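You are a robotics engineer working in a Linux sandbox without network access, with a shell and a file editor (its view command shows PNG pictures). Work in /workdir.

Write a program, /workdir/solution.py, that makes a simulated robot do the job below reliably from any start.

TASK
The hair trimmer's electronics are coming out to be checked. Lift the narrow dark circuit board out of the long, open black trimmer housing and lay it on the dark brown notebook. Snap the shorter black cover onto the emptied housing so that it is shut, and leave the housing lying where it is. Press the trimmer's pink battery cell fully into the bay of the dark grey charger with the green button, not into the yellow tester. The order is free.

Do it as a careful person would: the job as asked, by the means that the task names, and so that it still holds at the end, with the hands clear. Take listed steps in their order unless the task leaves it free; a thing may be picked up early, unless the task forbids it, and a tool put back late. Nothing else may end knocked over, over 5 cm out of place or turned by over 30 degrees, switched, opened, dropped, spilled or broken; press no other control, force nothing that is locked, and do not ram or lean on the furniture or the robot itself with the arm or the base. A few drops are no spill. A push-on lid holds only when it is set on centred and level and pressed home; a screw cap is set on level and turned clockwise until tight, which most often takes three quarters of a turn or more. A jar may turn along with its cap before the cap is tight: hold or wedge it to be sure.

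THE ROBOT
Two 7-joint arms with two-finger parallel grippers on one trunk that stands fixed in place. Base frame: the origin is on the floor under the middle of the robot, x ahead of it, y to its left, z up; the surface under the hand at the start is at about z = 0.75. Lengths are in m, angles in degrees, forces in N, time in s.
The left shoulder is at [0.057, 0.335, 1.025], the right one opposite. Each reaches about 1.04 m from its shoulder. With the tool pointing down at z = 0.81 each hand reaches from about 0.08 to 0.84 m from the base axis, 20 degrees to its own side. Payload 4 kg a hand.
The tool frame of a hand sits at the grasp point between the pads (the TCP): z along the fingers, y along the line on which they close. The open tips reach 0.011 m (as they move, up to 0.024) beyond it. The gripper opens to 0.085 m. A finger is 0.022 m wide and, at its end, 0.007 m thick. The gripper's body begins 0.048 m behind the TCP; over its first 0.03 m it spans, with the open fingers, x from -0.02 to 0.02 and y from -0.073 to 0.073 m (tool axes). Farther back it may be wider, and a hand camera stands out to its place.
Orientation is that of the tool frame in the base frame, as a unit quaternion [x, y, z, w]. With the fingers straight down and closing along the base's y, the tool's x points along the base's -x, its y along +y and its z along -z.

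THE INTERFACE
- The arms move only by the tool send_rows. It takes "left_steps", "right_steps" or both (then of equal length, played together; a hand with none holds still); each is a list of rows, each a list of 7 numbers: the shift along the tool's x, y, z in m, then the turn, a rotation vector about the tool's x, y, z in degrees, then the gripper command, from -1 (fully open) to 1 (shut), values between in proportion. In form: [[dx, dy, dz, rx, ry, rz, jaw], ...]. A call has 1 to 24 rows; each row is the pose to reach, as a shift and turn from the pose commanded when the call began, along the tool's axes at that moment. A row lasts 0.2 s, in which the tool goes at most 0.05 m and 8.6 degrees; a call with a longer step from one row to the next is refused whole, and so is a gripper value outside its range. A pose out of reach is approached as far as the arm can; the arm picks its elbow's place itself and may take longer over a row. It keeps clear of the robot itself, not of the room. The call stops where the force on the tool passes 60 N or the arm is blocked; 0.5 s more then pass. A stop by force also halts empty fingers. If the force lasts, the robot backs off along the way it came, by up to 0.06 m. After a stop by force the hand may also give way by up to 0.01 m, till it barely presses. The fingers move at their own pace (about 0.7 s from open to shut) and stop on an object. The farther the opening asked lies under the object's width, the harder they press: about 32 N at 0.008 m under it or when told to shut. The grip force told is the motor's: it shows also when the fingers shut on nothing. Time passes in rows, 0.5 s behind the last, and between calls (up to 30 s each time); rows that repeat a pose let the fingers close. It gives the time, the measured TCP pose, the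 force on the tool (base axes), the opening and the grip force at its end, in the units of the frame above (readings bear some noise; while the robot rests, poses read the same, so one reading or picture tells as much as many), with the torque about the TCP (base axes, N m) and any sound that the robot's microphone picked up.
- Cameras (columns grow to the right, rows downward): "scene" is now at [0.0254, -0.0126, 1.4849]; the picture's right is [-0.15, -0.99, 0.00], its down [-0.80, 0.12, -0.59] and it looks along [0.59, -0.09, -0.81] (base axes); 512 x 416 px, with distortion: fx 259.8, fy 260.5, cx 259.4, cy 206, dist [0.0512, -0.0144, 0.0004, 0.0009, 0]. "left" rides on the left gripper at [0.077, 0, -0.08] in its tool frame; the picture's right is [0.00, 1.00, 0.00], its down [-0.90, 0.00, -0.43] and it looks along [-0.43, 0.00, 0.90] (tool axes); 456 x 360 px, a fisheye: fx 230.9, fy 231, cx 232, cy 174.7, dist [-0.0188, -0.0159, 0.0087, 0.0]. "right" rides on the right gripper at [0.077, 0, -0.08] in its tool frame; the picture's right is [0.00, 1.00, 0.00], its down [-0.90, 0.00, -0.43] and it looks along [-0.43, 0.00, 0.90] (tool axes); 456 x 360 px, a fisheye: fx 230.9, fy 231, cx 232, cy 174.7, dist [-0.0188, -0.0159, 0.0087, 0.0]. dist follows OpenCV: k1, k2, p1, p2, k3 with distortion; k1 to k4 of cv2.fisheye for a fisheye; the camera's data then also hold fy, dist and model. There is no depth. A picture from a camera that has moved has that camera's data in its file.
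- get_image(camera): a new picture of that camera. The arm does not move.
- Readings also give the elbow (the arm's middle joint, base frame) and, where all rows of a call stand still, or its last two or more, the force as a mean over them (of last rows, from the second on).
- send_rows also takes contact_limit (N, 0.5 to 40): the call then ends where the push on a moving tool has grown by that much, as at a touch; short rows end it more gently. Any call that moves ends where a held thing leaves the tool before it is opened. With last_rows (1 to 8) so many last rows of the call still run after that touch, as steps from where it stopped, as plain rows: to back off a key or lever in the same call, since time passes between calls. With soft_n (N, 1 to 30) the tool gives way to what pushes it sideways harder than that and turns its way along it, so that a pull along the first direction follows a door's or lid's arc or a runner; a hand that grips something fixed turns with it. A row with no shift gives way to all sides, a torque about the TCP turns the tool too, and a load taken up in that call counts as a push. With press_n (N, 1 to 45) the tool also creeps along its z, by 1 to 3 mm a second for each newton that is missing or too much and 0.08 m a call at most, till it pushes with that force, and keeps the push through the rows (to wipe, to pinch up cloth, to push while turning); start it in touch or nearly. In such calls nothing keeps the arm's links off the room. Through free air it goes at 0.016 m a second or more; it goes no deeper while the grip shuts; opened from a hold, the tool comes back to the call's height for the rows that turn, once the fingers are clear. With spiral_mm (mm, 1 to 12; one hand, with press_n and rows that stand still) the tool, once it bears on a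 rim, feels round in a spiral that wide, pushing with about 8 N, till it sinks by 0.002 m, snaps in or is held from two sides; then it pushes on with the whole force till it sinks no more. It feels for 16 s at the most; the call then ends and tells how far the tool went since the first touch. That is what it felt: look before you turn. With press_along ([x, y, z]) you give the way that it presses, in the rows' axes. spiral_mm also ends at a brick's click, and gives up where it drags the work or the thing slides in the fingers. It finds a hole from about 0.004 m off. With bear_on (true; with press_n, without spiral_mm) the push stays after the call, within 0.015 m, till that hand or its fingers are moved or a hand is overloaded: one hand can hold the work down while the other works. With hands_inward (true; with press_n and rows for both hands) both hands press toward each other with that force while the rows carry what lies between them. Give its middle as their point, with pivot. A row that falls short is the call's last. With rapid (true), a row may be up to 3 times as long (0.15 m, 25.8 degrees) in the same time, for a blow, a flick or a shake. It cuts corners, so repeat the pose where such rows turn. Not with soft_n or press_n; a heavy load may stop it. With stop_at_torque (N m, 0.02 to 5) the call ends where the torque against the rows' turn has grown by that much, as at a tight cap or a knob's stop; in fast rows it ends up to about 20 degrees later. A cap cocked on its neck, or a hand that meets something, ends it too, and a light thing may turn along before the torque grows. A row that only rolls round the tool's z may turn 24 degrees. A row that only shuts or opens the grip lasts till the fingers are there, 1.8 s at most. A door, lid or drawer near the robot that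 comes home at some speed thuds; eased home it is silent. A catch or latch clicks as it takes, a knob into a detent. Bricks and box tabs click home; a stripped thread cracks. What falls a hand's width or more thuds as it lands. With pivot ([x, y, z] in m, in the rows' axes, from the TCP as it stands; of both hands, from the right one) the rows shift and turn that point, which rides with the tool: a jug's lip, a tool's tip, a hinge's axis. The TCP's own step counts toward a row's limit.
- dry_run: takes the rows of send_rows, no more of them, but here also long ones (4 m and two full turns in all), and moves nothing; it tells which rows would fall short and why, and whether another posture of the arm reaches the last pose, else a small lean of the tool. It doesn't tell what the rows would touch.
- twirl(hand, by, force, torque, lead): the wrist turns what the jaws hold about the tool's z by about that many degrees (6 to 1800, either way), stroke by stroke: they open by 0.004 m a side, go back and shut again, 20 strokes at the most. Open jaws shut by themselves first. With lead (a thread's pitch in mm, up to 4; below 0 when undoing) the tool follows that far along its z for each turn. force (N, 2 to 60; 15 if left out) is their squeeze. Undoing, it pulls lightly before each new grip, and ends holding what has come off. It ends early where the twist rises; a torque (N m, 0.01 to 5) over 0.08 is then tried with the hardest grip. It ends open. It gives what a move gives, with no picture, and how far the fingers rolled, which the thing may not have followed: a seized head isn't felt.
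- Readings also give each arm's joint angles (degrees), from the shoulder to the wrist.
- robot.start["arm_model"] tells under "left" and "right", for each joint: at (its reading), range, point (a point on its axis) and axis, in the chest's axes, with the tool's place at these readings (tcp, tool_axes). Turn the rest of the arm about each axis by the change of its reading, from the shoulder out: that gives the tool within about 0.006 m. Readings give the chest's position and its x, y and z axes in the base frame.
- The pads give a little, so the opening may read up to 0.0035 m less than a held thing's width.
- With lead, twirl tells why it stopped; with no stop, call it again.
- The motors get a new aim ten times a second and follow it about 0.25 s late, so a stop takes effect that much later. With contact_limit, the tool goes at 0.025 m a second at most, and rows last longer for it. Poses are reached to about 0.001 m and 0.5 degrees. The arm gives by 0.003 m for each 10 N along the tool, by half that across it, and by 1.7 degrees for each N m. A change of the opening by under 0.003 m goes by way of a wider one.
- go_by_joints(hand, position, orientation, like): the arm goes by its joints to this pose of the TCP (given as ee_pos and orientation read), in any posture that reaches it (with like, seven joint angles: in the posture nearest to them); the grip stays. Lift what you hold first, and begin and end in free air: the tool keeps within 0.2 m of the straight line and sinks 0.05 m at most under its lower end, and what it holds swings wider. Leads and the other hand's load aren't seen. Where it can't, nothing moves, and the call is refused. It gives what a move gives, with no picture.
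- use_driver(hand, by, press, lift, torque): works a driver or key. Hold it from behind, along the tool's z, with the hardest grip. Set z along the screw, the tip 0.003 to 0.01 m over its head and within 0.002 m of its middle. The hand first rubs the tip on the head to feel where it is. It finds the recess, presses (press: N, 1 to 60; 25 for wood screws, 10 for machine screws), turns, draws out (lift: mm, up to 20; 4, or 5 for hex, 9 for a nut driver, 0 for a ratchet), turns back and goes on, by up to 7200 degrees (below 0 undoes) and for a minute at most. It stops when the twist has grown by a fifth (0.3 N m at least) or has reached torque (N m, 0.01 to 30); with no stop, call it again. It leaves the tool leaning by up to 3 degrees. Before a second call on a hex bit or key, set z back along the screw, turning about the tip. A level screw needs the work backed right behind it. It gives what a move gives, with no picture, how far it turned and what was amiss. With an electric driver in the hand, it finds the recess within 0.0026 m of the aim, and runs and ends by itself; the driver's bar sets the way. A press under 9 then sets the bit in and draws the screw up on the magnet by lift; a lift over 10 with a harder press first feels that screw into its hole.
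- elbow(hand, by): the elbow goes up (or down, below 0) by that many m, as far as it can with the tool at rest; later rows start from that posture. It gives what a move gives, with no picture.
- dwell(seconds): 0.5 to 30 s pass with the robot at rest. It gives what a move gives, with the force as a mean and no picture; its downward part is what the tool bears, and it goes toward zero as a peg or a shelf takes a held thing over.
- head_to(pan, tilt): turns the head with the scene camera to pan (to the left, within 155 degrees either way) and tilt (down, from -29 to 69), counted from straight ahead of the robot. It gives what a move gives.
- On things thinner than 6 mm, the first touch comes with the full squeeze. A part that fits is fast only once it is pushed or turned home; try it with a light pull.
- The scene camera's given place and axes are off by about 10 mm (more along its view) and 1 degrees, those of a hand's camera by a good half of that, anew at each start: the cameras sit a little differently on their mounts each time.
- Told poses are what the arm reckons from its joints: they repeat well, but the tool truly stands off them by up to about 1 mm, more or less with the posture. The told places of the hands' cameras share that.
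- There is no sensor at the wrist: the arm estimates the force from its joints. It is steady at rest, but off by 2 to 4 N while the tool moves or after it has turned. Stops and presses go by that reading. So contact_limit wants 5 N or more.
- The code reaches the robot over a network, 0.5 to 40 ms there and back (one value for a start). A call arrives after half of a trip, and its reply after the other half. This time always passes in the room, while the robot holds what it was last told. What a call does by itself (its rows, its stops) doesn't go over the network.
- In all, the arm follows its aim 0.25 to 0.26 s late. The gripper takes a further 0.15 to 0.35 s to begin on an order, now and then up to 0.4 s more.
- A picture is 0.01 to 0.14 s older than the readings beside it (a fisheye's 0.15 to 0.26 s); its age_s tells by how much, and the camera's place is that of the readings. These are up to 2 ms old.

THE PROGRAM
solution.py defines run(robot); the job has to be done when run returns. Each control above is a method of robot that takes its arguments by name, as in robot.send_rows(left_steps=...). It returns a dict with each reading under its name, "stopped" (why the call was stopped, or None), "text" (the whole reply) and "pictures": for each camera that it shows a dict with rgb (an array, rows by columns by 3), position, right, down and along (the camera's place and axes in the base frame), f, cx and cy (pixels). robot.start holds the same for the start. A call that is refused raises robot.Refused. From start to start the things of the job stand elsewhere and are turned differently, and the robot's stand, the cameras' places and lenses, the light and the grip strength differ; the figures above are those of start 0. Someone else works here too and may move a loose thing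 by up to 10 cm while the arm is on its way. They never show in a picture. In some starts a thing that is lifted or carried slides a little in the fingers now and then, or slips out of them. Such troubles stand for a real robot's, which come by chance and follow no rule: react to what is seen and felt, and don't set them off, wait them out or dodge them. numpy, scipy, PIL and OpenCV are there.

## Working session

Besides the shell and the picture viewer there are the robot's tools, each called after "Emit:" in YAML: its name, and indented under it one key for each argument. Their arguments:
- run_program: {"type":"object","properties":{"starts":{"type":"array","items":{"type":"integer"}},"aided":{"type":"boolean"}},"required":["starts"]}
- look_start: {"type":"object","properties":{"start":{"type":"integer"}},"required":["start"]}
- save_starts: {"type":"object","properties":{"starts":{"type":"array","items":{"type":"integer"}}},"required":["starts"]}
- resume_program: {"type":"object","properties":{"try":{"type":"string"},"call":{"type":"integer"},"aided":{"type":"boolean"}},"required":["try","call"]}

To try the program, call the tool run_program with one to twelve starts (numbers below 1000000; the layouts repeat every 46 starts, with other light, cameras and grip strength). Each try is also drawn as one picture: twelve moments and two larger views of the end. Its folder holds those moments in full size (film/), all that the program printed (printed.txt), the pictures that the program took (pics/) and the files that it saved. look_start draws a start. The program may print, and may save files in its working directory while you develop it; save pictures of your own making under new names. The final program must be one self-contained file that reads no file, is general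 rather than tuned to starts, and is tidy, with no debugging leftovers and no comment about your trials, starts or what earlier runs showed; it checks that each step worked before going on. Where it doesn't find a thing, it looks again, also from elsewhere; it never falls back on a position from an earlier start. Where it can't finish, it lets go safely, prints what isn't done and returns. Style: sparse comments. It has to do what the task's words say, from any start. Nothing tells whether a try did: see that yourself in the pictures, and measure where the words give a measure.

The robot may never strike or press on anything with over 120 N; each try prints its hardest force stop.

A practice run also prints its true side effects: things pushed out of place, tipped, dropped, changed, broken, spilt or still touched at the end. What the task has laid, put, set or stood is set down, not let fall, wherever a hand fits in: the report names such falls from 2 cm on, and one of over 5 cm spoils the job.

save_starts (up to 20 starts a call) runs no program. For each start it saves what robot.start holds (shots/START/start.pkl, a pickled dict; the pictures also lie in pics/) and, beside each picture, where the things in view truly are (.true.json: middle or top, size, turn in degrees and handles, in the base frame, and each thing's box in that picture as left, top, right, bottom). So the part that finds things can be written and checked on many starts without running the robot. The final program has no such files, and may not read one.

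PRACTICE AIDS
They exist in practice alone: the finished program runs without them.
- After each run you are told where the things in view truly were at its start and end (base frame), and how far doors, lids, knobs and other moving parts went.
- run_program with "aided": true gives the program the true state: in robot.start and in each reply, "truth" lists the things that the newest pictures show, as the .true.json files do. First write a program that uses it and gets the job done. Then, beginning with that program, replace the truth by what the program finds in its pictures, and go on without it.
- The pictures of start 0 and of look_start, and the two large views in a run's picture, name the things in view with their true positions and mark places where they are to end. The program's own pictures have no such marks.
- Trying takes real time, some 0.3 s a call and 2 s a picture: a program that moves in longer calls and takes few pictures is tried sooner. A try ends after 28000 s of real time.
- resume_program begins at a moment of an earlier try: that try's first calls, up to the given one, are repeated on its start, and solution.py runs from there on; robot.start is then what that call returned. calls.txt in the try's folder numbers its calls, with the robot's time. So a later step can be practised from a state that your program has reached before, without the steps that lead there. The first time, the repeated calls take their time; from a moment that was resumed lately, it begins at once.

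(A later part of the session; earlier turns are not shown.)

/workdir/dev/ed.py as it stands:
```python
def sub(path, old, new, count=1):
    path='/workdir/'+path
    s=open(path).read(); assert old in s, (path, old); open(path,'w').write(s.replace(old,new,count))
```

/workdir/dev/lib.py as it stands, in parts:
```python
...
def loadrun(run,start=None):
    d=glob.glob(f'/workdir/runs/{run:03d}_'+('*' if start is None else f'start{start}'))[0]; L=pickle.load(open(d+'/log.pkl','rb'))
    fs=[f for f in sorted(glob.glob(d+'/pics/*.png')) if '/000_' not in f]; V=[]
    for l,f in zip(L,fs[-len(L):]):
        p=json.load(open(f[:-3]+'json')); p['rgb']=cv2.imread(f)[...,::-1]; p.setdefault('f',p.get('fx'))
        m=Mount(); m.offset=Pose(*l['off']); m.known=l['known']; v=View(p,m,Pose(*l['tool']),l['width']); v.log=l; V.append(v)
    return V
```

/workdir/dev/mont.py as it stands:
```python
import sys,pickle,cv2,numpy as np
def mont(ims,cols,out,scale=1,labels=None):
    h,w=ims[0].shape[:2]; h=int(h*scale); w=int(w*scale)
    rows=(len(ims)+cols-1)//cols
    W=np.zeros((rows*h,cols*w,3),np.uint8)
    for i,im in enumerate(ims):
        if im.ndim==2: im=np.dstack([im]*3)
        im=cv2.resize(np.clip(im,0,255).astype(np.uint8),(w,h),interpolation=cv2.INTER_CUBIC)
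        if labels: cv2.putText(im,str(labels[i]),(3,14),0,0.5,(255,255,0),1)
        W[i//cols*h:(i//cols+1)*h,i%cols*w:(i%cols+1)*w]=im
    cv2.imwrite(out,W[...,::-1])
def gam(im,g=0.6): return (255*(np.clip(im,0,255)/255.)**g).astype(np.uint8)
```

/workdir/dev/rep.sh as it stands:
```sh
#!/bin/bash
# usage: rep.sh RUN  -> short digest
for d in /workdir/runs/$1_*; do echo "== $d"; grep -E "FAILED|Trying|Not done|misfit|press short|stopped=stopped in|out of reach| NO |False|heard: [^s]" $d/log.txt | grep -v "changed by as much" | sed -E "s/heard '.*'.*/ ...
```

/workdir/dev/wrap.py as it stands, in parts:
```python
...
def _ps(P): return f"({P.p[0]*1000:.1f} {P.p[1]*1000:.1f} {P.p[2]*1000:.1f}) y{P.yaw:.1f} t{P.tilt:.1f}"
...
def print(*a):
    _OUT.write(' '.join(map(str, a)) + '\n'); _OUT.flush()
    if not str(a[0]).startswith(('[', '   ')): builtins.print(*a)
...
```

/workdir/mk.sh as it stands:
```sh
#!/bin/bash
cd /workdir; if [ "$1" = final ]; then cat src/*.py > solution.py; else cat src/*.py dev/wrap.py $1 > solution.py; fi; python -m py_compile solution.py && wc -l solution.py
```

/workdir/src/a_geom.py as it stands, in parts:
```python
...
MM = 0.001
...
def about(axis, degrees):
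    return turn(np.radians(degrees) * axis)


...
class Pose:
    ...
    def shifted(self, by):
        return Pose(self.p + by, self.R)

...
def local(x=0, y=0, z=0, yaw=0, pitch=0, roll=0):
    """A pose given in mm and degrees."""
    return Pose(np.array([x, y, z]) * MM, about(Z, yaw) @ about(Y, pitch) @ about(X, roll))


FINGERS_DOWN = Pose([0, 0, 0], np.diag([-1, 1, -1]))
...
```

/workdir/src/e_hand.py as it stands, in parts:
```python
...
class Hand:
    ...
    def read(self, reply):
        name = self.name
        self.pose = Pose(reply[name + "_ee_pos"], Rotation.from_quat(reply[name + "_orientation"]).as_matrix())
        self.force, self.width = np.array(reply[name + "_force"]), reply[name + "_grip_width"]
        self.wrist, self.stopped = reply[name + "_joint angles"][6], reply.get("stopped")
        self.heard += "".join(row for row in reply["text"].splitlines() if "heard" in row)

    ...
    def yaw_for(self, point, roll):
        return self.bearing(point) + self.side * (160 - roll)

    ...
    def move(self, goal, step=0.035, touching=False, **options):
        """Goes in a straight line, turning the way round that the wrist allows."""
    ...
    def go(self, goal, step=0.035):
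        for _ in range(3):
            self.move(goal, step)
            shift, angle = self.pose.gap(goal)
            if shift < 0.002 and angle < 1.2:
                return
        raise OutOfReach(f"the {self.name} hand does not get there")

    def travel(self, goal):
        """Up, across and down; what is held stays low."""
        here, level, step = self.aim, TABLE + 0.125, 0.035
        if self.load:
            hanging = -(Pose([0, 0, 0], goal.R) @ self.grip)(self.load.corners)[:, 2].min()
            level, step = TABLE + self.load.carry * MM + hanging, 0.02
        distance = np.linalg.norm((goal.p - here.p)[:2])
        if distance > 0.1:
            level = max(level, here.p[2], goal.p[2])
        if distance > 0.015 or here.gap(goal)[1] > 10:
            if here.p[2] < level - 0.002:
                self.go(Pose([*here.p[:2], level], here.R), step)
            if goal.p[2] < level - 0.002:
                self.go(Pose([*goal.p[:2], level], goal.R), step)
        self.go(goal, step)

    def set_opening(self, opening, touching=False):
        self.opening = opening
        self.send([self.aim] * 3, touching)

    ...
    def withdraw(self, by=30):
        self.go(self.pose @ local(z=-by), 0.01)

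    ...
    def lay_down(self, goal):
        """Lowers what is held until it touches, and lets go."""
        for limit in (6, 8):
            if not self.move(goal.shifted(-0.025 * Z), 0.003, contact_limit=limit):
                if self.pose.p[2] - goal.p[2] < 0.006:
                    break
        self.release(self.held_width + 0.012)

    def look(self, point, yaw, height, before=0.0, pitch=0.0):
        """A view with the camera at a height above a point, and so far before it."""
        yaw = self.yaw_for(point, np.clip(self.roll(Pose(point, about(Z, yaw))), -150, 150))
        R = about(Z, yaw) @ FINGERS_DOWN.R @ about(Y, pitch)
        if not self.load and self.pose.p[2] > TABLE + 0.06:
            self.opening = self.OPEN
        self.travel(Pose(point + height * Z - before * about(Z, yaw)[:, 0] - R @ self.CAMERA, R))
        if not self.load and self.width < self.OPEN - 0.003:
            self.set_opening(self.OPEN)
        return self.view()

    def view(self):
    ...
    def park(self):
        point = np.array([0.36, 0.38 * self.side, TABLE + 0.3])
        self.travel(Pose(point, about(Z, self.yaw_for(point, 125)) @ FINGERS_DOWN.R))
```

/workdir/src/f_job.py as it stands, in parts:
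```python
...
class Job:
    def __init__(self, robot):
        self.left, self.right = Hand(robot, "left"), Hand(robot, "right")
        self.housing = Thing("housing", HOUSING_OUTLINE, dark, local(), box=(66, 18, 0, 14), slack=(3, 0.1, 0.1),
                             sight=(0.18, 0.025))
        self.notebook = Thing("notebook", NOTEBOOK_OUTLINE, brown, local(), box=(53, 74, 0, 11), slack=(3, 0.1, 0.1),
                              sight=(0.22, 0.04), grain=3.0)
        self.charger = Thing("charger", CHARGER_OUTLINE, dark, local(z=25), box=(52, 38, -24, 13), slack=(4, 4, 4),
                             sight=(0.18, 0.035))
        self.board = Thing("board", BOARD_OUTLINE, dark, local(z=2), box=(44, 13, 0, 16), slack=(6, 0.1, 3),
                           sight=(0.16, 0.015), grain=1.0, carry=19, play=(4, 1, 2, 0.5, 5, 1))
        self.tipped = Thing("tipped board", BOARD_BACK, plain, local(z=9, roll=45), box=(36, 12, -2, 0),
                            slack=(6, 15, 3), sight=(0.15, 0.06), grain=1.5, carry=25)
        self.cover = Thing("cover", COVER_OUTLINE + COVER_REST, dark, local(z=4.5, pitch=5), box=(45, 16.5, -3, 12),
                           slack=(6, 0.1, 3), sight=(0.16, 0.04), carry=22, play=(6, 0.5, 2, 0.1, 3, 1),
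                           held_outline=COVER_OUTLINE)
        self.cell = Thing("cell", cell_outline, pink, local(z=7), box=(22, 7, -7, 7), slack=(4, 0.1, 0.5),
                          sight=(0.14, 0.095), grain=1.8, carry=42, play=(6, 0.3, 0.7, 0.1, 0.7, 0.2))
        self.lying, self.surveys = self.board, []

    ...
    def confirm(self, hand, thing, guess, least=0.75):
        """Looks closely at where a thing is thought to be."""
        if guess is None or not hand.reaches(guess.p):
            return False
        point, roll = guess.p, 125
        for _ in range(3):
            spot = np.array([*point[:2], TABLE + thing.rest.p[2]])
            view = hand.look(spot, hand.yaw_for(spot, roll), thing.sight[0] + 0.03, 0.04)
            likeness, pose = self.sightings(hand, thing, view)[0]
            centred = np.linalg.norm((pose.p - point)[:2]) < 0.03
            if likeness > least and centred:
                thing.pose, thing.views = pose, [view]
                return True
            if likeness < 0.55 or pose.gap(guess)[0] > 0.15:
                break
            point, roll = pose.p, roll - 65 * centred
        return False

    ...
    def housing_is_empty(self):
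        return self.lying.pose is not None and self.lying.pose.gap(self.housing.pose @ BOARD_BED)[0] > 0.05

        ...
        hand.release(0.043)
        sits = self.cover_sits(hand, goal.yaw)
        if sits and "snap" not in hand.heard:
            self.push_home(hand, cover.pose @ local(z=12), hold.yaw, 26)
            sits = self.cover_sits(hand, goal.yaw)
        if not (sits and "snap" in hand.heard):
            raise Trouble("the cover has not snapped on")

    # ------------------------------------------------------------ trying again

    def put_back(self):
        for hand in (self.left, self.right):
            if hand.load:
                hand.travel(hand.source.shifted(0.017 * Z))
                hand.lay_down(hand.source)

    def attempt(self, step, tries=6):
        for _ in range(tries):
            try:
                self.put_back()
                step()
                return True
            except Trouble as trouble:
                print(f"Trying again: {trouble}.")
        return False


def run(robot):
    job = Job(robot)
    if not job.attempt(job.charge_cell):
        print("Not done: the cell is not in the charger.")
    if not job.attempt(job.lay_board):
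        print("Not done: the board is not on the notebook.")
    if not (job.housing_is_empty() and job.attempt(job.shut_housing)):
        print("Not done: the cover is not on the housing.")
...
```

View /workdir/dev/b.png

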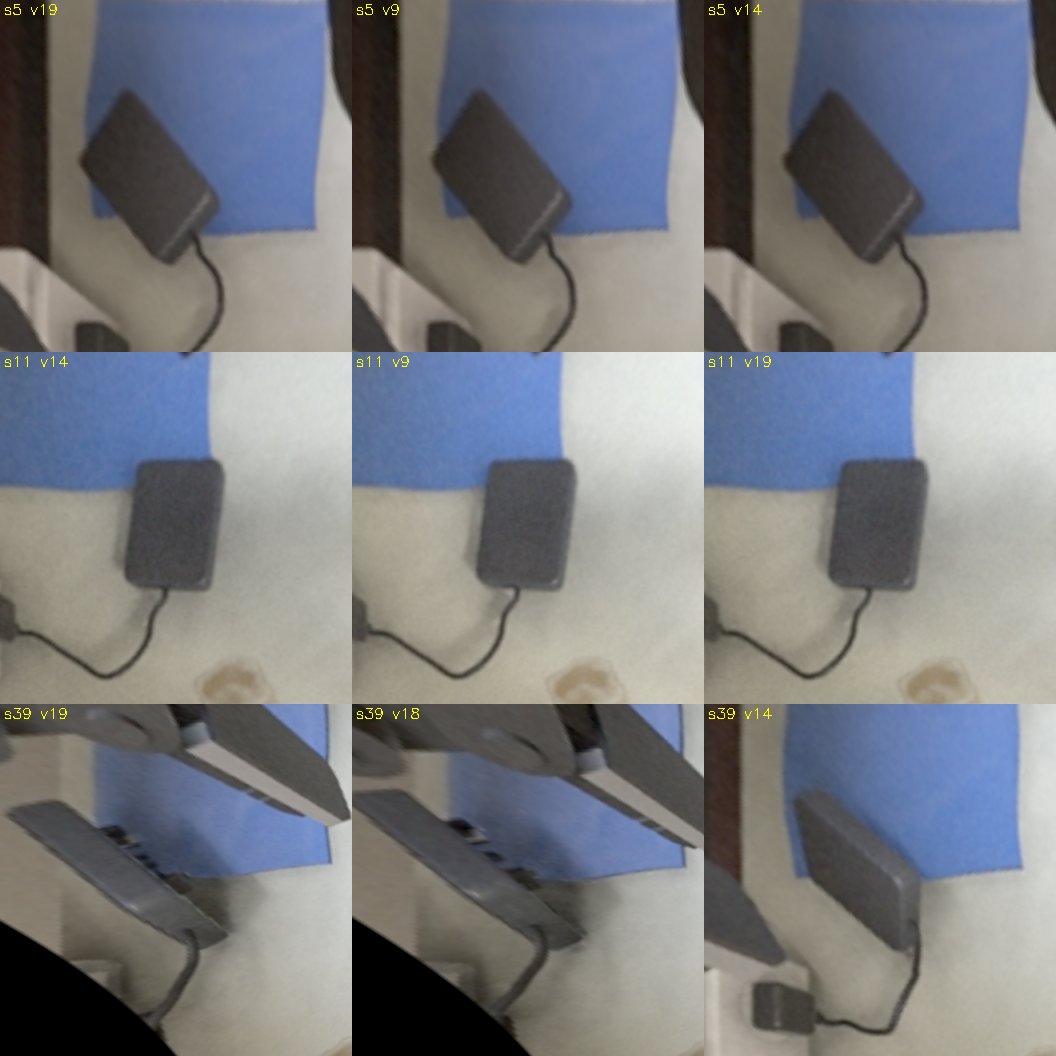

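```bash
cd /workdir && cat > dev/x5.py <<'E'
def _run(robot):
    job = Job(robot); h = job.left; job.right.park()
    C = Pose([0.66, 0.278, 0.765], about(Z, -7) @ about(X, 165)) @ local(z=5.5)
    edge = C(np.array([0, 38, -13]) * MM)
    F = Pose(edge, about(Z, -7))
    def tool(lean, back=0, y=0, z=0):
        return F @ local(y=y, z=z) @ local(roll=lean) @ FINGERS_DOWN @ local(z=-back)
    h.opening = 0.042
    h.travel(tool(0, 110)); h.go(tool(52, 90)); h.view()
    h.go(tool(52, 30), 0.01)
    print('in', h.move(tool(52, 7), 0.004, contact_limit=8), _ps(h.pose)); h.view()
    h.set_opening(0.0, touching=True); print('w', h.width, h.force); h.view()
    h.move(tool(52, 7, 12, 35), 0.005); print('w', h.width, h.force); h.view()
    h.move(tool(0, 7, 38, 60), 0.005); print('w', h.width, h.force); h.view()
    h.move(tool(-50, 7, 66, 40), 0.005); print('w', h.width, h.force, _ps(h.pose)); h.view()
    print(h.move(tool(-50, 7, 66, 5), 0.003, contact_limit=7), _ps(h.pose)); h.view()
    h.set_opening(0.05, touching=True); h.view()
    h.withdraw(40); h.view()
    h.go(tool(0, 130, 38)); h.view()
    h.park()
E
./mk.sh dev/x5.py
```

```text
1064 solution.py
```

Emit:
resume_program:
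  try: "runs/029_start11"
  call: 1

```text
start 11: the program ran to its end; ended at 41 s after 36 calls; force stops 0; side effects: charger was pushed out of place; picture: runs/030_start11/film.png
truly, at the start (base frame, m): circuit board middle [0.37, -0.028, 0.76], turned 90.0 degrees; dark notebook middle [0.289, -0.438, 0.755], turned -131.0 degrees; trimmer housing middle [0.37, -0.049, 0.757], turned 90.0 degrees; battery cell middle [0.258, 0.137, 0.757], turned -170.0 degrees; cell charger bay top [0.658, 0.26, 0.764], turned -7.0 degrees; cell charger cord middle [0.562, 0.348, 0.772]; contact cleaner nozzle middle [0.584, -0.416, 0.964], slid to -0.0 (shut 0.0, open 0.003); cell charger plug middle [0.575, 0.427, 0.806], turned 0.0 degrees; cell charger middle [0.66, 0.278, 0.765], turned -7.0 degrees; flux tin lid middle [0.584, -0.148, 0.768], turned 90.0 degrees; flux brush middle [0.518, -0.153, 0.754], turned -92.0 degrees; computer mouse middle [0.585, -0.25, 0.772], turned 174.0 degrees; flux tin middle [0.584, -0.148, 0.761], turned 90.0 degrees; cordless soldering iron middle [0.654, -0.1, 0.784], turned 90.0 degrees; brass wool pot middle [0.584, -0.068, 0.766], turned 90.0 degrees; contact cleaner can middle [0.584, -0.408, 0.853], turned 90.0 degrees
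truly, at the end (base frame, m): circuit board middle [0.37, -0.028, 0.76], turned 90.0 degrees; dark notebook middle [0.289, -0.438, 0.755], turned -131.0 degrees; trimmer housing middle [0.37, -0.049, 0.757], turned 90.0 degrees; battery cell middle [0.258, 0.137, 0.757], turned -170.0 degrees; cell charger bay top [0.624, 0.21, 0.764], turned -39.0 degrees; contact cleaner nozzle middle [0.584, -0.416, 0.964], slid to -0.0 (shut 0.0, open 0.003); contact cleaner can middle [0.584, -0.408, 0.853], turned 90.0 degrees; notebook cover middle [0.289, -0.438, 0.761], turned to -0.0 degrees (shut 0.0, open 178.0); cell charger plug middle [0.575, 0.427, 0.806], turned 0.0 degrees; stubby screwdriver middle [0.518, -0.31, 0.766], turned 95.0 degrees; cell charger cord middle [0.562, 0.342, 0.769]; clear tape roll middle [0.582, -0.348, 0.762], turned 90.0 degrees; computer mouse middle [0.585, -0.25, 0.772], turned 174.0 degrees; stiff cleaning brush middle [0.522, -0.582, 0.754], turned 93.0 degrees; trimmer cover middle [0.32, 0.101, 0.758], turned 90.0 degrees; flux brush middle [0.518, -0.153, 0.754], turned -92.0 degrees
truly, parts that move: contact cleaner nozzle slides from 0 (shut) to 3 (open) mm: -0 at the start, -0 to -0 on the way, -0 at the end; notebook cover turns from 0 (shut) to 178 (open) degrees: -0 at the start, -0 to -0 on the way, -0 at the end; trimmer power button slides from 0 (shut) to 1 (open) mm: -0 at the start, -0 to -0 on the way, -0 at the end; cell tester spring contact slides from -1 (shut) to 2 (open) mm: -0.6 at the start, -0.6 to -0.6 on the way, -0.6 at the end
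in True (655.5 238.4 786.3) y-7.0 t52.0
w 0.0283 [1.6 0.8 4.3]
w 0.0269 [ 0.  -0.7 -1.6]
w 0.0269 [ 1.3  0.4 -1.2]
w 0.0269 [ 1.7 -0.2  1.9] (664.4 314.7 826.2) y-7.0 t50.0
False (664.7 314.2 823.1) y-6.8 t50.2
```

```bash
cd /workdir && ./mk.sh; cut -c1-250 runs/030_start11/log.txt | grep '^\['
```

```text
1044 solution.py
[25 v5]    left stopped=stopped in row 4 (left hand): the force on the tool changed by as much as was asked; the commanded pose now lies on the row's line, as far along as the tool got [] at (664.7 314.2 823.1) y-6.8 t50.2 j7 174.7
```

```bash
cd /workdir/dev && python - <<'E'
from lib import *
V=loadrun(30,11)
mont([gam(v.rgb,0.6) for v in V],4,'a.png',0.75,[f'v{i}' for i in range(len(V))])
E
```

```text
(no output)
```

View /workdir/dev/a.png

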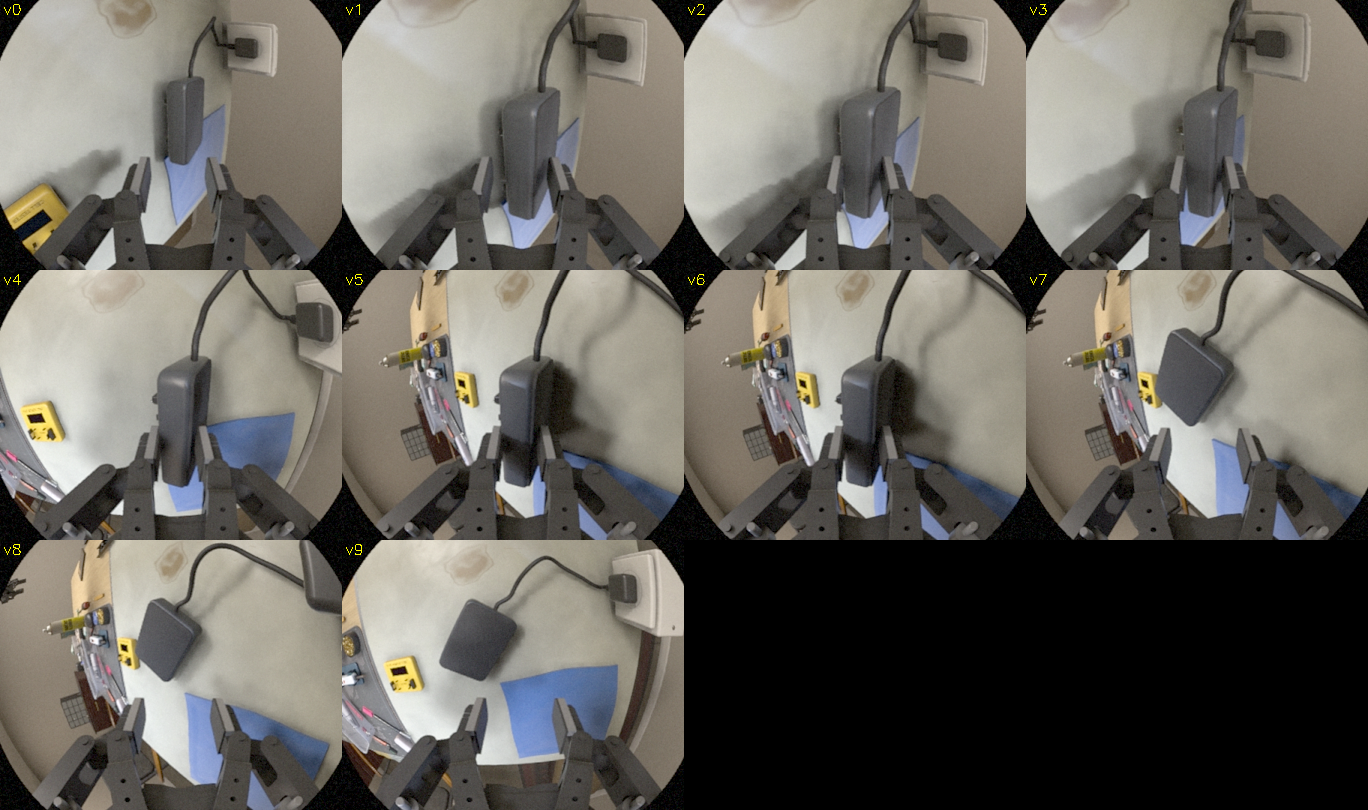

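```bash
cd /workdir && cat > dev/x5.py <<'E'
def _run(robot):
    job = Job(robot); h = job.left; job.right.park()
    C = Pose([0.691, 0.466, 0.783], about(Z, 49) @ about(X, 126)) @ local(z=5.5)
    edge = C(np.array([0, 38, -13]) * MM)
    F = Pose(edge, about(Z, 49))
    def tool(lean, back=0, y=0, z=0):
        return F @ local(y=y, z=z) @ local(roll=lean) @ FINGERS_DOWN @ local(z=-back)
    h.opening = 0.05
    h.travel(tool(0, 110)); h.go(tool(15, 80)); h.view()
    h.go(tool(15, 30), 0.01)
    print('in', h.move(tool(15, 5), 0.004, contact_limit=8), _ps(h.pose)); h.view()
    h.set_opening(0.0, touching=True); print('w', h.width, h.force); h.view()
    h.move(tool(0, 5, 10, 25), 0.005); print('w', h.width, h.force); h.view()
    h.move(tool(-40, 5, 30, 15), 0.005); print('w', h.width, h.force, _ps(h.pose)); h.view()
    print(h.move(tool(-40, 5, 30, -25), 0.003, contact_limit=7), _ps(h.pose)); h.view()
    h.set_opening(0.05, touching=True); h.view()
    h.withdraw(40); h.view()
    h.go(tool(0, 130, 10)); h.view()
    h.park()
E
./mk.sh dev/x5.py
```

```text
1063 solution.py
```

Emit:
resume_program:
  try: "runs/029_start39"
  call: 1

```text
start 39: the program crashed; ended at 19 s after 8 calls; force stops 0; side effects: none; picture: runs/031_start39/film.png
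truly, at the start (base frame, m): circuit board middle [0.37, 0.072, 0.76], turned 90.0 degrees; dark notebook middle [0.274, -0.023, 0.755], turned 9.0 degrees; trimmer housing middle [0.37, 0.051, 0.757], turned 90.0 degrees; battery cell middle [0.463, 0.42, 0.757], turned 78.0 degrees; cell charger bay top [0.701, 0.457, 0.794], turned 49.0 degrees; circuit board spring contact middle [0.367, 0.053, 0.759], slid to -0.0006 (shut -0.001, open 0.002); notebook cover middle [0.274, -0.023, 0.761], turned to -0.0 degrees (shut 0.0, open 178.0); cell charger plug middle [0.575, 0.527, 0.806], turned 0.0 degrees; trimmer power button middle [0.319, 0.172, 0.761], slid to -0.0 (shut 0.0, open 0.001); flux brush middle [0.518, -0.053, 0.754], turned -92.0 degrees; trimmer cover middle [0.32, 0.201, 0.758], turned 90.0 degrees; cell charger cord middle [0.586, 0.457, 0.785]; brass wool pot middle [0.584, 0.032, 0.766], turned 90.0 degrees; flux tin lid middle [0.584, -0.048, 0.768], turned 90.0 degrees; flux tin middle [0.584, -0.048, 0.761], turned 90.0 degrees; computer mouse middle [0.585, -0.15, 0.772], turned 174.0 degrees
truly, at the end (base frame, m): circuit board middle [0.37, 0.072, 0.76], turned 90.0 degrees; dark notebook middle [0.274, -0.023, 0.755], turned 9.0 degrees; trimmer housing middle [0.37, 0.051, 0.757], turned 90.0 degrees; battery cell middle [0.463, 0.42, 0.757], turned 78.0 degrees; cell charger bay top [0.701, 0.457, 0.794], turned 49.0 degrees; cell charger middle [0.691, 0.466, 0.783], turned 49.0 degrees; microfibre cloth middle [0.808, 0.452, 0.753], its own corners [[0.918, 0.352, 0.753], [0.91, 0.556, 0.753], [0.705, 0.549, 0.753], [0.712, 0.346, 0.754]], 100% lying open; cell charger cord middle [0.586, 0.457, 0.785]; cell charger plug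 middle [0.575, 0.527, 0.806], turned 0.0 degrees; contact cleaner nozzle middle [0.584, -0.316, 0.964], slid to -0.0 (shut 0.0, open 0.003); contact cleaner can middle [0.584, -0.308, 0.853], turned 90.0 degrees; cell tester middle [0.675, 0.165, 0.764], turned -90.0 degrees; stiff cleaning brush middle [0.522, -0.482, 0.754], turned 93.0 degrees; stubby screwdriver middle [0.518, -0.21, 0.766], turned 95.0 degrees; clear tape roll middle [0.582, -0.248, 0.762], turned 90.0 degrees; thermal pad blister pack middle [0.62, -0.385, 0.756], turned 78.0 degrees
truly, parts that move: circuit board spring contact slides from -1 (shut) to 2 (open) mm: -0.6 at the start, -0.6 to -0.6 on the way, -0.6 at the end; notebook cover turns from 0 (shut) to 178 (open) degrees: -0 at the start, -0 to -0 on the way, -0 at the end; trimmer power button slides from 0 (shut) to 1 (open) mm: -0 at the start, -0 to -0 on the way, -0 at the end; contact cleaner nozzle slides from 0 (shut) to 3 (open) mm: -0 at the start, -0 to -0 on the way, -0 at the end
Traceback (most recent call last):
  File "solution.py", line 1043, in run
    try: _run(robot)
         ~~~~^^^^^^^
  File "solution.py", line 1053, in _run
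    h.travel(tool(0, 110)); h.go(tool(15, 80)); h.view()
                            ~~~~^^^^^^^^^^^^^^
  File "solution.py", line 543, in go
    raise OutOfReach(f"the {self.name} hand does not get there")
<run_path>.OutOfReach: the left hand does not get there
```

```bash
cd /workdir && ./mk.sh; cut -c1-250 runs/031_start39/log.txt | grep '^\['; cd dev;  python - <<'E'
from lib import *
V=loadrun(31,39)
mont([gam(v.rgb,0.6) for v in V],5,'a.png',0.6,[f'v{i}' for i in range(len(V))])
E
```

```text
1044 solution.py
[8 v-1]    left stopped=None ['left hand out of reach, approached as far as the arm can: row 3 (row 3: joint 4 at its end (1 is at the shoulder); short by 0.004 m and 1.0 degrees)'] at (716.9 443.3 898.1) y48.9 t13.7 j7 138.7
[9 v-1]    left stopped=None ['left hand out of reach, approached as far as the arm can: row 1 (row 1: joint 4 at its end (1 is at the shoulder); short by 0.003 m and 1.0 degrees)'] at (716.0 443.1 897.3) y49.1 t13.9 j7 138.1
[10 v-1]    left stopped=None ['left hand out of reach, approached as far as the arm can: row 1 (row 1: joint 4 at its end (1 is at the shoulder); short by 0.003 m and 1.0 degrees)'] at (716.3 442.2 896.7) y48.9 t13.7 j7 138.2Traceback (most recent call last):
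  File "<stdin>", line 3, in <module>
  File "/workdir/dev/mont.py", line 3, in mont
    h,w=ims[0].shape[:2]; h=int(h*scale); w=int(w*scale)
        ~~~^^^
IndexError: list index out of range
```

View /workdir/dev/a.png

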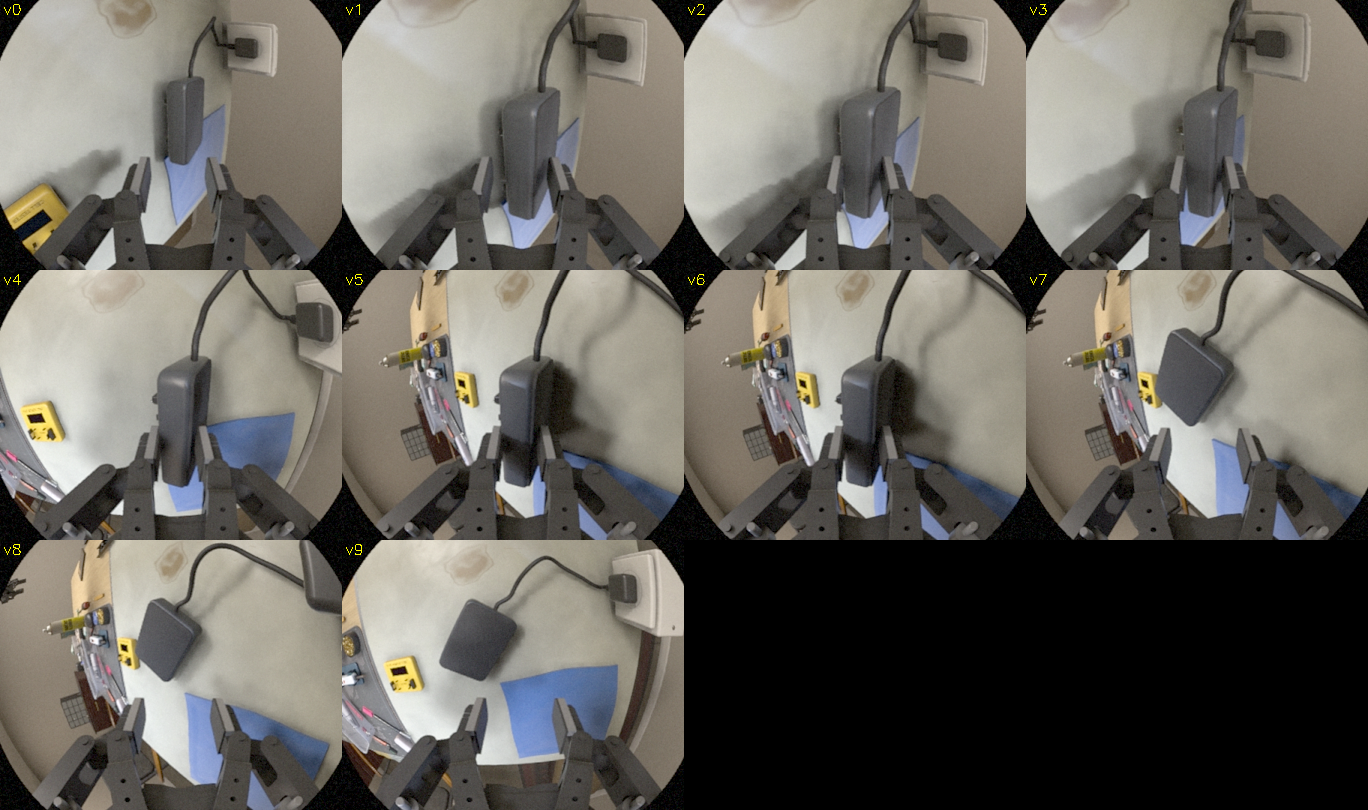

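```bash
cd /workdir && sed -i 's/tool(15, 80)/tool(0, 80)/; s/tool(15, 30)/tool(8, 30)/; s/tool(15, 5)/tool(12, 5)/' dev/x5.py && ./mk.sh dev/x5.py
```

```text
1063 solution.py
```

Emit:
resume_program:
  try: "runs/029_start39"
  call: 1

```text
start 39: the program ran to its end; ended at 44 s after 35 calls; force stops 0; side effects: charger was pushed out of place; picture: runs/032_start39/film.png
truly, at the start (base frame, m): circuit board middle [0.37, 0.072, 0.76], turned 90.0 degrees; dark notebook middle [0.274, -0.023, 0.755], turned 9.0 degrees; trimmer housing middle [0.37, 0.051, 0.757], turned 90.0 degrees; battery cell middle [0.463, 0.42, 0.757], turned 78.0 degrees; cell charger bay top [0.701, 0.457, 0.794], turned 49.0 degrees; circuit board spring contact middle [0.367, 0.053, 0.759], slid to -0.0006 (shut -0.001, open 0.002); notebook cover middle [0.274, -0.023, 0.761], turned to -0.0 degrees (shut 0.0, open 178.0); cell charger plug middle [0.575, 0.527, 0.806], turned 0.0 degrees; trimmer power button middle [0.319, 0.172, 0.761], slid to -0.0 (shut 0.0, open 0.001); flux brush middle [0.518, -0.053, 0.754], turned -92.0 degrees; trimmer cover middle [0.32, 0.201, 0.758], turned 90.0 degrees; cell charger cord middle [0.586, 0.457, 0.785]; brass wool pot middle [0.584, 0.032, 0.766], turned 90.0 degrees; flux tin lid middle [0.584, -0.048, 0.768], turned 90.0 degrees; flux tin middle [0.584, -0.048, 0.761], turned 90.0 degrees; computer mouse middle [0.585, -0.15, 0.772], turned 174.0 degrees
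truly, at the end (base frame, m): circuit board middle [0.37, 0.072, 0.76], turned 90.0 degrees; dark notebook middle [0.274, -0.023, 0.755], turned 9.0 degrees; trimmer housing middle [0.37, 0.051, 0.757], turned 90.0 degrees; battery cell middle [0.463, 0.42, 0.757], turned 78.0 degrees; cell charger bay top [0.706, 0.459, 0.808], turned 51.0 degrees; contact cleaner nozzle middle [0.584, -0.316, 0.964], slid to -0.0 (shut 0.0, open 0.003); contact cleaner can middle [0.584, -0.308, 0.853], turned 90.0 degrees; trimmer cover middle [0.32, 0.201, 0.758], turned 90.0 degrees; cell charger plug middle [0.575, 0.527, 0.806], turned 0.0 degrees; stiff cleaning brush middle [0.522, -0.482, 0.754], turned 93.0 degrees; cell charger cord middle [0.592, 0.455, 0.78]; stubby screwdriver middle [0.518, -0.21, 0.766], turned 95.0 degrees; clear tape roll middle [0.582, -0.248, 0.762], turned 90.0 degrees; thermal pad blister pack middle [0.62, -0.385, 0.756], turned 78.0 degrees; green spare board middle [0.518, -0.615, 0.754], turned 94.0 degrees; bit case lid middle [0.658, -0.495, 0.784], turned to -0.0 degrees (shut 0.0, open 115.0)
truly, parts that move: circuit board spring contact slides from -1 (shut) to 2 (open) mm: -0.6 at the start, -0.6 to -0.6 on the way, -0.6 at the end; notebook cover turns from 0 (shut) to 178 (open) degrees: -0 at the start, -0 to -0 on the way, -0 at the end; trimmer power button slides from 0 (shut) to 1 (open) mm: -0 at the start, -0 to -0 on the way, -0 at the end; contact cleaner nozzle slides from 0 (shut) to 3 (open) mm: -0 at the start, -0 to -0 on the way, -0 at the end; cell tester spring contact slides from -1 (shut) to 2 (open) mm: -0.6 at the start, -0.6 to -0.6 on the way, -0.6 at the end; bit case lid turns from 0 (shut) to 115 (open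) degrees: -0 at the start, -0 to -0 on the way, -0 at the end
in True (704.3 455.0 822.7) y49.2 t11.8
w 0.03 [ 2.2 -1.1  2.8]
w 0.0271 [ 2.  -0.8 -0.8]
w 0.0271 [ 4.3 -7.3  9.1] (681.8 474.4 844.7) y48.4 t38.5
False (681.7 474.2 843.4) y48.5 t37.6
```

```bash
cd /workdir && ./mk.sh; cut -c1-250 runs/032_start39/log.txt | grep '^\['; cd dev;  python - <<'E'
from lib import *
V=loadrun(32,39)
mont([gam(v.rgb,0.6) for v in V],5,'a.png',0.6,[f'v{i}' for i in range(len(V))])
E
```

```text
1044 solution.py
[24 v4]    left stopped=stopped in row 4 (left hand): the force on the tool changed by as much as was asked; the commanded pose now lies on the row's line, as far along as the tool got [] at (681.7 474.2 843.4) y48.5 t37.6 j7 150.4
```

View /workdir/dev/a.png

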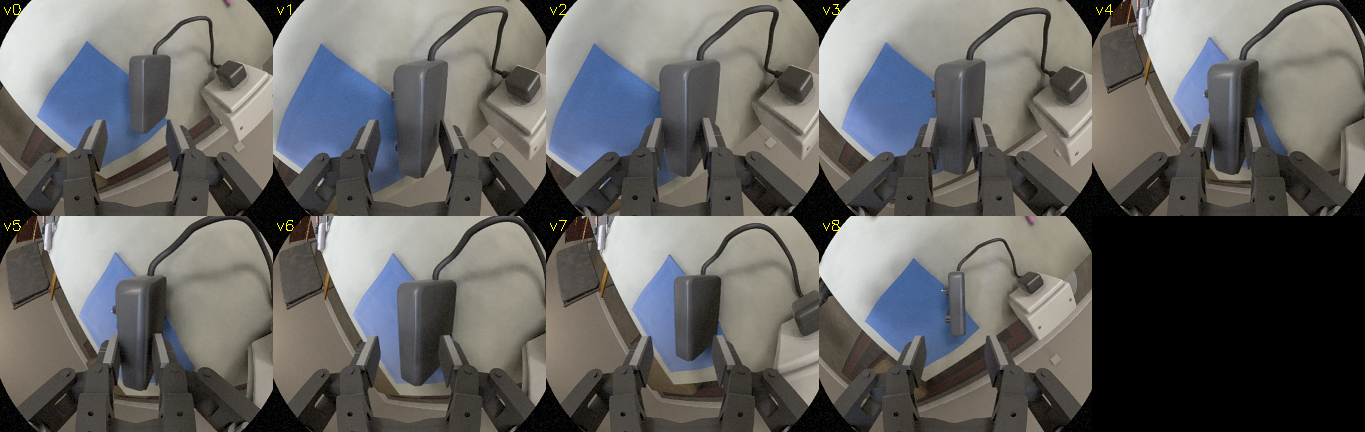

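```bash
cd /workdir && python - <<'E'
import sys; sys.path.insert(0,'dev')
from ed import sub
sub('src/e_hand.py','''                self.go(Pose([*here.p[:2], level], here.R), step)
''','''                self.move(Pose([*here.p[:2], level], here.R), step)
''')
sub('src/f_job.py','''            view = hand.look(spot, hand.yaw_for(spot, roll), thing.sight[0] + 0.03, 0.04)
            likeness''','''            try:
                view = hand.look(spot, hand.yaw_for(spot, roll), thing.sight[0] + 0.03, 0.04)
            except OutOfReach:
                break
            likeness''')
sub('src/f_job.py','''        self.left, self.right = Hand(robot, "left"), Hand(robot, "right")
''','''        self.robot, self.left, self.right = robot, Hand(robot, "left"), Hand(robot, "right")
''')
s=open('src/f_job.py').read()
i=s.index('    # ------------------------------------------------------------ trying again')
s=s[:i]+'''    # ------------------------------------------------------------ trying again

    def attempt(self, step, tries=6):
        for _ in range(tries):
            try:
                self.left.put_back()
                self.right.put_back()
                step()
                return True
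            except (Trouble, self.robot.Refused) as trouble:
                print(f"Setback: {trouble}.")
        return False


def run(robot):
    job, undone = Job(robot), []
    if not job.attempt(job.charge_cell):
        undone.append("the cell is not in the charger")
    if not job.attempt(job.lay_board):
        undone.append("the board is not on the notebook")
    if not (job.housing_is_empty() and job.attempt(job.shut_housing)):
        undone.append("the cover is not on the housing")
    job.attempt(job.left.park, 3)
    job.attempt(job.right.park, 3)
    print(f"Not done: {'; '.join(undone)}." if undone else "All three steps are done.")
'''
open('src/f_job.py','w').write(s)
sub('src/e_hand.py','''    def look(self, point''','''    def put_back(self):
        """Lays what is held where it was taken from or, failing that, right below."""
        if not self.load:
            return
        place = self.source
        try:
            self.travel(place.shifted(0.017 * Z))
        except OutOfReach:
            place = Pose([*self.aim.p[:2], place.p[2]], self.aim.R)
        self.lay_down(place)

    def look(self, point''')
sub('dev/rep.sh','Trying|','Setback|Trying|')
E
./mk.sh; sed -n '/def lay_down/,/def put_back/p' src/e_hand.py
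```

```text
1054 solution.py
    def lay_down(self, goal):
        """Lowers what is held until it touches, and lets go."""
        for limit in (6, 8):
            if not self.move(goal.shifted(-0.025 * Z), 0.003, contact_limit=limit):
                if self.pose.p[2] - goal.p[2] < 0.006:
                    break
        self.release(self.held_width + 0.012)

    def put_back(self):
```

Emit:
run_program:
  starts: [138,139,140,142,144,145,147,153,154,155,156,157]

```text
start 138: the program ran to its end; ended at 560 s after 358 calls; force stops 0; side effects: none; picture: runs/033_start138/film.png
truly, at the start (base frame, m): circuit board middle [0.37, 0.022, 0.76], turned 90.0 degrees; dark notebook middle [0.391, -0.351, 0.755], turned 134.0 degrees; trimmer housing middle [0.37, 0.001, 0.757], turned 90.0 degrees; battery cell middle [0.386, 0.233, 0.757], turned -93.0 degrees; cell charger bay top [0.601, 0.378, 0.774], turned 18.0 degrees; contact cleaner nozzle middle [0.584, -0.366, 0.964], slid to -0.0 (shut 0.0, open 0.003); flux tin lid middle [0.584, -0.098, 0.768], turned 90.0 degrees; computer mouse middle [0.585, -0.2, 0.772], turned 174.0 degrees; flux tin middle [0.584, -0.098, 0.761], turned 90.0 degrees; flux brush middle [0.518, -0.103, 0.754], turned -92.0 degrees; cordless soldering iron middle [0.654, -0.05, 0.784], turned 90.0 degrees; brass wool pot middle [0.584, -0.018, 0.766], turned 90.0 degrees; soldering iron stand middle [0.654, -0.078, 0.77], turned 90.0 degrees; contact cleaner can middle [0.584, -0.358, 0.853], turned 90.0 degrees; stubby screwdriver middle [0.518, -0.26, 0.766], turned 95.0 degrees; charger button middle [0.581, 0.341, 0.775], slid to -0.0 (shut 0.0, open 0.001)
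truly, at the end (base frame, m): circuit board middle [0.39, -0.356, 0.77], turned 52.0 degrees; dark notebook middle [0.391, -0.351, 0.755], turned 134.0 degrees; trimmer housing middle [0.371, -0.004, 0.757], turned 92.0 degrees; battery cell middle [0.386, 0.233, 0.757], turned -93.0 degrees; cell charger bay top [0.601, 0.378, 0.774], turned 18.0 degrees; contact cleaner nozzle middle [0.584, -0.366, 0.964], slid to -0.0 (shut 0.0, open 0.003); notebook cover middle [0.391, -0.351, 0.761], turned to -0.0 degrees (shut 0.0, open 178.0); contact cleaner can middle [0.584, -0.358, 0.853], turned 90.0 degrees; cell charger plug middle [0.575, 0.477, 0.806], turned 0.0 degrees; cell charger cord middle [0.538, 0.401, 0.763]; stubby screwdriver middle [0.518, -0.26, 0.766], turned 95.0 degrees; stiff cleaning brush middle [0.522, -0.532, 0.754], turned 93.0 degrees; clear tape roll middle [0.582, -0.298, 0.762], turned 90.0 degrees; cell charger middle [0.606, 0.362, 0.768], turned 18.0 degrees; thermal pad blister pack middle [0.62, -0.435, 0.756], turned 78.0 degrees; computer mouse middle [0.585, -0.2, 0.772], turned 174.0 degrees
truly, parts that move: contact cleaner nozzle slides from 0 (shut) to 3 (open) mm: -0 at the start, -0 to -0 on the way, -0 at the end; charger button slides from 0 (shut) to 1 (open) mm: -0 at the start, -0 to -0 on the way, -0 at the end; notebook cover turns from 0 (shut) to 178 (open) degrees: -0 at the start, -0 to -0 on the way, -0 at the end; trimmer power button slides from 0 (shut) to 1 (open) mm: -0 at the start, -0 to -0 on the way, -0 at the end; circuit board spring contact slides from -1 (shut) to 2 (open) mm: -0.6 at the start, -0.6 to -0.6 on the way, -0.6 at the end; motor spring clip slides from -1 (shut) to 1 (open) mm: -0.6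 at the start, -0.6 to -0.6 on the way, -0.6 at the end; soldering iron button slides from 0 (shut) to 1 (open) mm: -0 at the start, -0 to -0 on the way, -0 at the end; combination pliers handle turns from 0 (shut) to 28 (open) degrees: 0 at the start, 0 to 0 on the way, 0 at the end
Setback: the housing is not to be seen.
Setback: the housing is not to be seen.
Setback: the housing is not to be seen.
Setback: the housing is not to be seen.
Setback: the housing is not to be seen.
Setback: the housing is not to be seen.
Setback: the board slipped out of the fingers.
Not done: the cell is not in the charger.

start 139: the program ran to its end; ended at 449 s after 325 calls; force stops 0; side effects: none; picture: runs/033_start139/film.png
truly, at the start (base frame, m): circuit board middle [0.37, -0.028, 0.76], turned 90.0 degrees; dark notebook middle [0.318, -0.382, 0.755], turned 74.0 degrees; trimmer housing middle [0.37, -0.049, 0.757], turned 90.0 degrees; battery cell middle [0.326, 0.216, 0.757], turned -135.0 degrees; cell charger bay top [0.606, 0.329, 0.774], turned 2.0 degrees; contact cleaner nozzle middle [0.584, -0.416, 0.964], slid to -0.0 (shut 0.0, open 0.003); charger button middle [0.576, 0.299, 0.775], slid to -0.0 (shut 0.0, open 0.001); flux tin lid middle [0.584, -0.148, 0.768], turned 90.0 degrees; computer mouse middle [0.585, -0.25, 0.772], turned 174.0 degrees; flux brush middle [0.518, -0.153, 0.754], turned -92.0 degrees; flux tin middle [0.584, -0.148, 0.761], turned 90.0 degrees; cordless soldering iron middle [0.654, -0.1, 0.784], turned 90.0 degrees; cell charger middle [0.606, 0.312, 0.768], turned 2.0 degrees; contact cleaner can middle [0.584, -0.408, 0.853], turned 90.0 degrees; cell tester middle [0.675, 0.065, 0.764],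 turned -90.0 degrees; brass wool pot middle [0.584, -0.068, 0.766], turned 90.0 degrees
truly, at the end (base frame, m): circuit board middle [0.317, -0.385, 0.77], turned 44.0 degrees; dark notebook middle [0.318, -0.382, 0.755], turned 74.0 degrees; trimmer housing middle [0.371, -0.051, 0.757], turned 90.0 degrees; battery cell middle [0.606, 0.329, 0.781], turned 2.0 degrees; cell charger bay top [0.606, 0.329, 0.774], turned 2.0 degrees; contact cleaner nozzle middle [0.584, -0.416, 0.964], slid to -0.0 (shut 0.0, open 0.003); notebook cover middle [0.318, -0.382, 0.761], turned to -0.0 degrees (shut 0.0, open 178.0); contact cleaner can middle [0.584, -0.408, 0.853], turned 90.0 degrees; cell charger plug middle [0.575, 0.427, 0.806], turned 0.0 degrees; stubby screwdriver middle [0.518, -0.31, 0.766], turned 95.0 degrees; cell charger cord middle [0.533, 0.36, 0.759]; clear tape roll middle [0.582, -0.348, 0.762], turned 90.0 degrees; computer mouse middle [0.585, -0.25, 0.772], turned 174.0 degrees; cell charger middle [0.607, 0.312, 0.768], turned 2.0 degrees; stiff cleaning brush middle [0.522, -0.582, 0.754], turned 93.0 degrees; flux brush middle [0.518, -0.153, 0.754], turned -92.0 degrees
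truly, parts that move: contact cleaner nozzle slides from 0 (shut) to 3 (open) mm: -0 at the start, -0 to -0 on the way, -0 at the end; charger button slides from 0 (shut) to 1 (open) mm: -0 at the start, -0 to -0 on the way, -0 at the end; notebook cover turns from 0 (shut) to 178 (open) degrees: -0 at the start, -0 to -0 on the way, -0 at the end; trimmer power button slides from 0 (shut) to 1 (open) mm: -0 at the start, -0 to -0 on the way, -0 at the end; circuit board spring contact slides from -1 (shut) to 2 (open) mm: -0.6 at the start, -0.6 to -0.6 on the way, -0.6 at the end; motor spring clip slides from -1 (shut) to 1 (open) mm: -0.6 at the start, -0.6 to -0.6 on the way, -0.6 at the end; soldering iron button slides from 0 (shut) to 1 (open) mm: -0 at the start, -0 to -0 on the way, -0 at the end; cell tester spring contact slides from -1 (shut) to 2 (open) mm: -0.6 at the start, -0.6 to -0.6 on the way, -0.6 at the end
All three steps are done.

start 140: the program ran to its end; ended at 420 s after 298 calls; force stops 0; side effects: none; picture: runs/033_start140/film.png
truly, at the start (base frame, m): circuit board middle [0.37, 0.022, 0.76], turned 90.0 degrees; dark notebook middle [0.328, -0.395, 0.755], turned -68.0 degrees; trimmer housing middle [0.37, 0.001, 0.757], turned 90.0 degrees; battery cell middle [0.446, -0.064, 0.757], turned -177.0 degrees; cell charger bay top [0.6, 0.341, 0.774], turned -99.0 degrees; contact cleaner nozzle middle [0.584, -0.366, 0.964], slid to -0.0 (shut 0.0, open 0.003); contact cleaner can middle [0.584, -0.358, 0.853], turned 90.0 degrees; stubby screwdriver middle [0.518, -0.26, 0.766], turned 95.0 degrees; computer mouse middle [0.585, -0.2, 0.772], turned 174.0 degrees; clear tape roll middle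 [0.582, -0.298, 0.762], turned 90.0 degrees; flux brush middle [0.518, -0.103, 0.754], turned -92.0 degrees; flux tin lid middle [0.584, -0.098, 0.768], turned 90.0 degrees; flux tin middle [0.584, -0.098, 0.761], turned 90.0 degrees; combination pliers handle middle [0.66, -0.275, 0.759], turned to 0.0 degrees (shut 0.0, open 28.0); combination pliers middle [0.679, -0.274, 0.758], turned -61.0 degrees; cordless soldering iron middle [0.654, -0.05, 0.784], turned 90.0 degrees
truly, at the end (base frame, m): circuit board middle [0.326, -0.399, 0.77], turned 42.0 degrees; dark notebook middle [0.328, -0.395, 0.755], turned -68.0 degrees; trimmer housing middle [0.371, 0.002, 0.757], turned 92.0 degrees; battery cell middle [0.6, 0.34, 0.781], turned -99.0 degrees; cell charger bay top [0.6, 0.341, 0.774], turned -99.0 degrees; contact cleaner nozzle middle [0.584, -0.366, 0.964], slid to -0.0 (shut 0.0, open 0.003); notebook cover middle [0.328, -0.395, 0.761], turned to -0.0 degrees (shut 0.0, open 178.0); contact cleaner can middle [0.584, -0.358, 0.853], turned 90.0 degrees; cell charger plug middle [0.575, 0.477, 0.806], turned 0.0 degrees; stubby screwdriver middle [0.518, -0.26, 0.766], turned 95.0 degrees; cell charger cord middle [0.566, 0.451, 0.775]; cell charger middle [0.583, 0.343, 0.768], turned -99.0 degrees; stiff cleaning brush middle [0.522, -0.532, 0.754], turned 93.0 degrees; clear tape roll middle [0.582, -0.298, 0.762], turned 90.0 degrees; thermal pad blister pack middle [0.62, -0.435, 0.756], turned 78.0 degrees; computer mouse middle [0.585, -0.2, 0.772], turned 174.0 degrees
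truly, parts that move: contact cleaner nozzle slides from 0 (shut) to 3 (open) mm: -0 at the start, -0 to -0 on the way, -0 at the end; combination pliers handle turns from 0 (shut) to 28 (open) degrees: 0 at the start, 0 to 0 on the way, 0 at the end; cell charger spring contact slides from -1 (shut) to 2 (open) mm: -0.6 at the start, -0.6 to -0 on the way, -0.1 at the end; charger button slides from 0 (shut) to 1 (open) mm: -0 at the start, -0 to -0 on the way, -0 at the end; notebook cover turns from 0 (shut) to 178 (open) degrees: -0 at the start, -0 to -0 on the way, -0 at the end; trimmer power button slides from 0 (shut) to 1 (open) mm: -0 at the start, -0 to -0 on the way, -0 at the end; motor spring clip slides from -1 (shut) to 1 (open) mm: -0.6 at the start, -0.6 to -0.6 on the way, -0.6 at the end; circuit board spring contact slides from -1 (shut) to 2 (open) mm: -0.6 at the start, -0.6 to -0.6 on the way, -0.6 at the end
All three steps are done.

start 142: the program ran to its end; ended at 420 s after 291 calls; force stops 0; side effects: none; picture: runs/033_start142/film.png
truly, at the start (base frame, m): circuit board middle [0.42, 0.022, 0.76], turned 90.0 degrees; dark notebook middle [0.355, -0.281, 0.755], turned 40.0 degrees; trimmer housing middle [0.42, 0.001, 0.757], turned 90.0 degrees; battery cell middle [0.509, 0.396, 0.757], turned -133.0 degrees; cell charger bay top [0.636, 0.288, 0.774], turned -106.0 degrees; flux brush middle [0.568, -0.103, 0.754], turned -92.0 degrees; flux tin lid middle [0.634, -0.098, 0.768], turned 90.0 degrees; computer mouse middle [0.635, -0.2, 0.772], turned 174.0 degrees; flux tin middle [0.634, -0.098, 0.761], turned 90.0 degrees; contact cleaner nozzle middle [0.634, -0.366, 0.964], slid to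 -0.0 (shut 0.0, open 0.003); cell charger plug middle [0.625, 0.477, 0.806], turned 0.0 degrees; stubby screwdriver middle [0.568, -0.26, 0.766], turned 95.0 degrees; brass wool pot middle [0.634, -0.018, 0.766], turned 90.0 degrees; cordless soldering iron middle [0.704, -0.05, 0.784], turned 90.0 degrees; contact cleaner can middle [0.634, -0.358, 0.853], turned 90.0 degrees; circuit board spring contact middle [0.417, 0.003, 0.759], slid to -0.0006 (shut -0.001, open 0.002)
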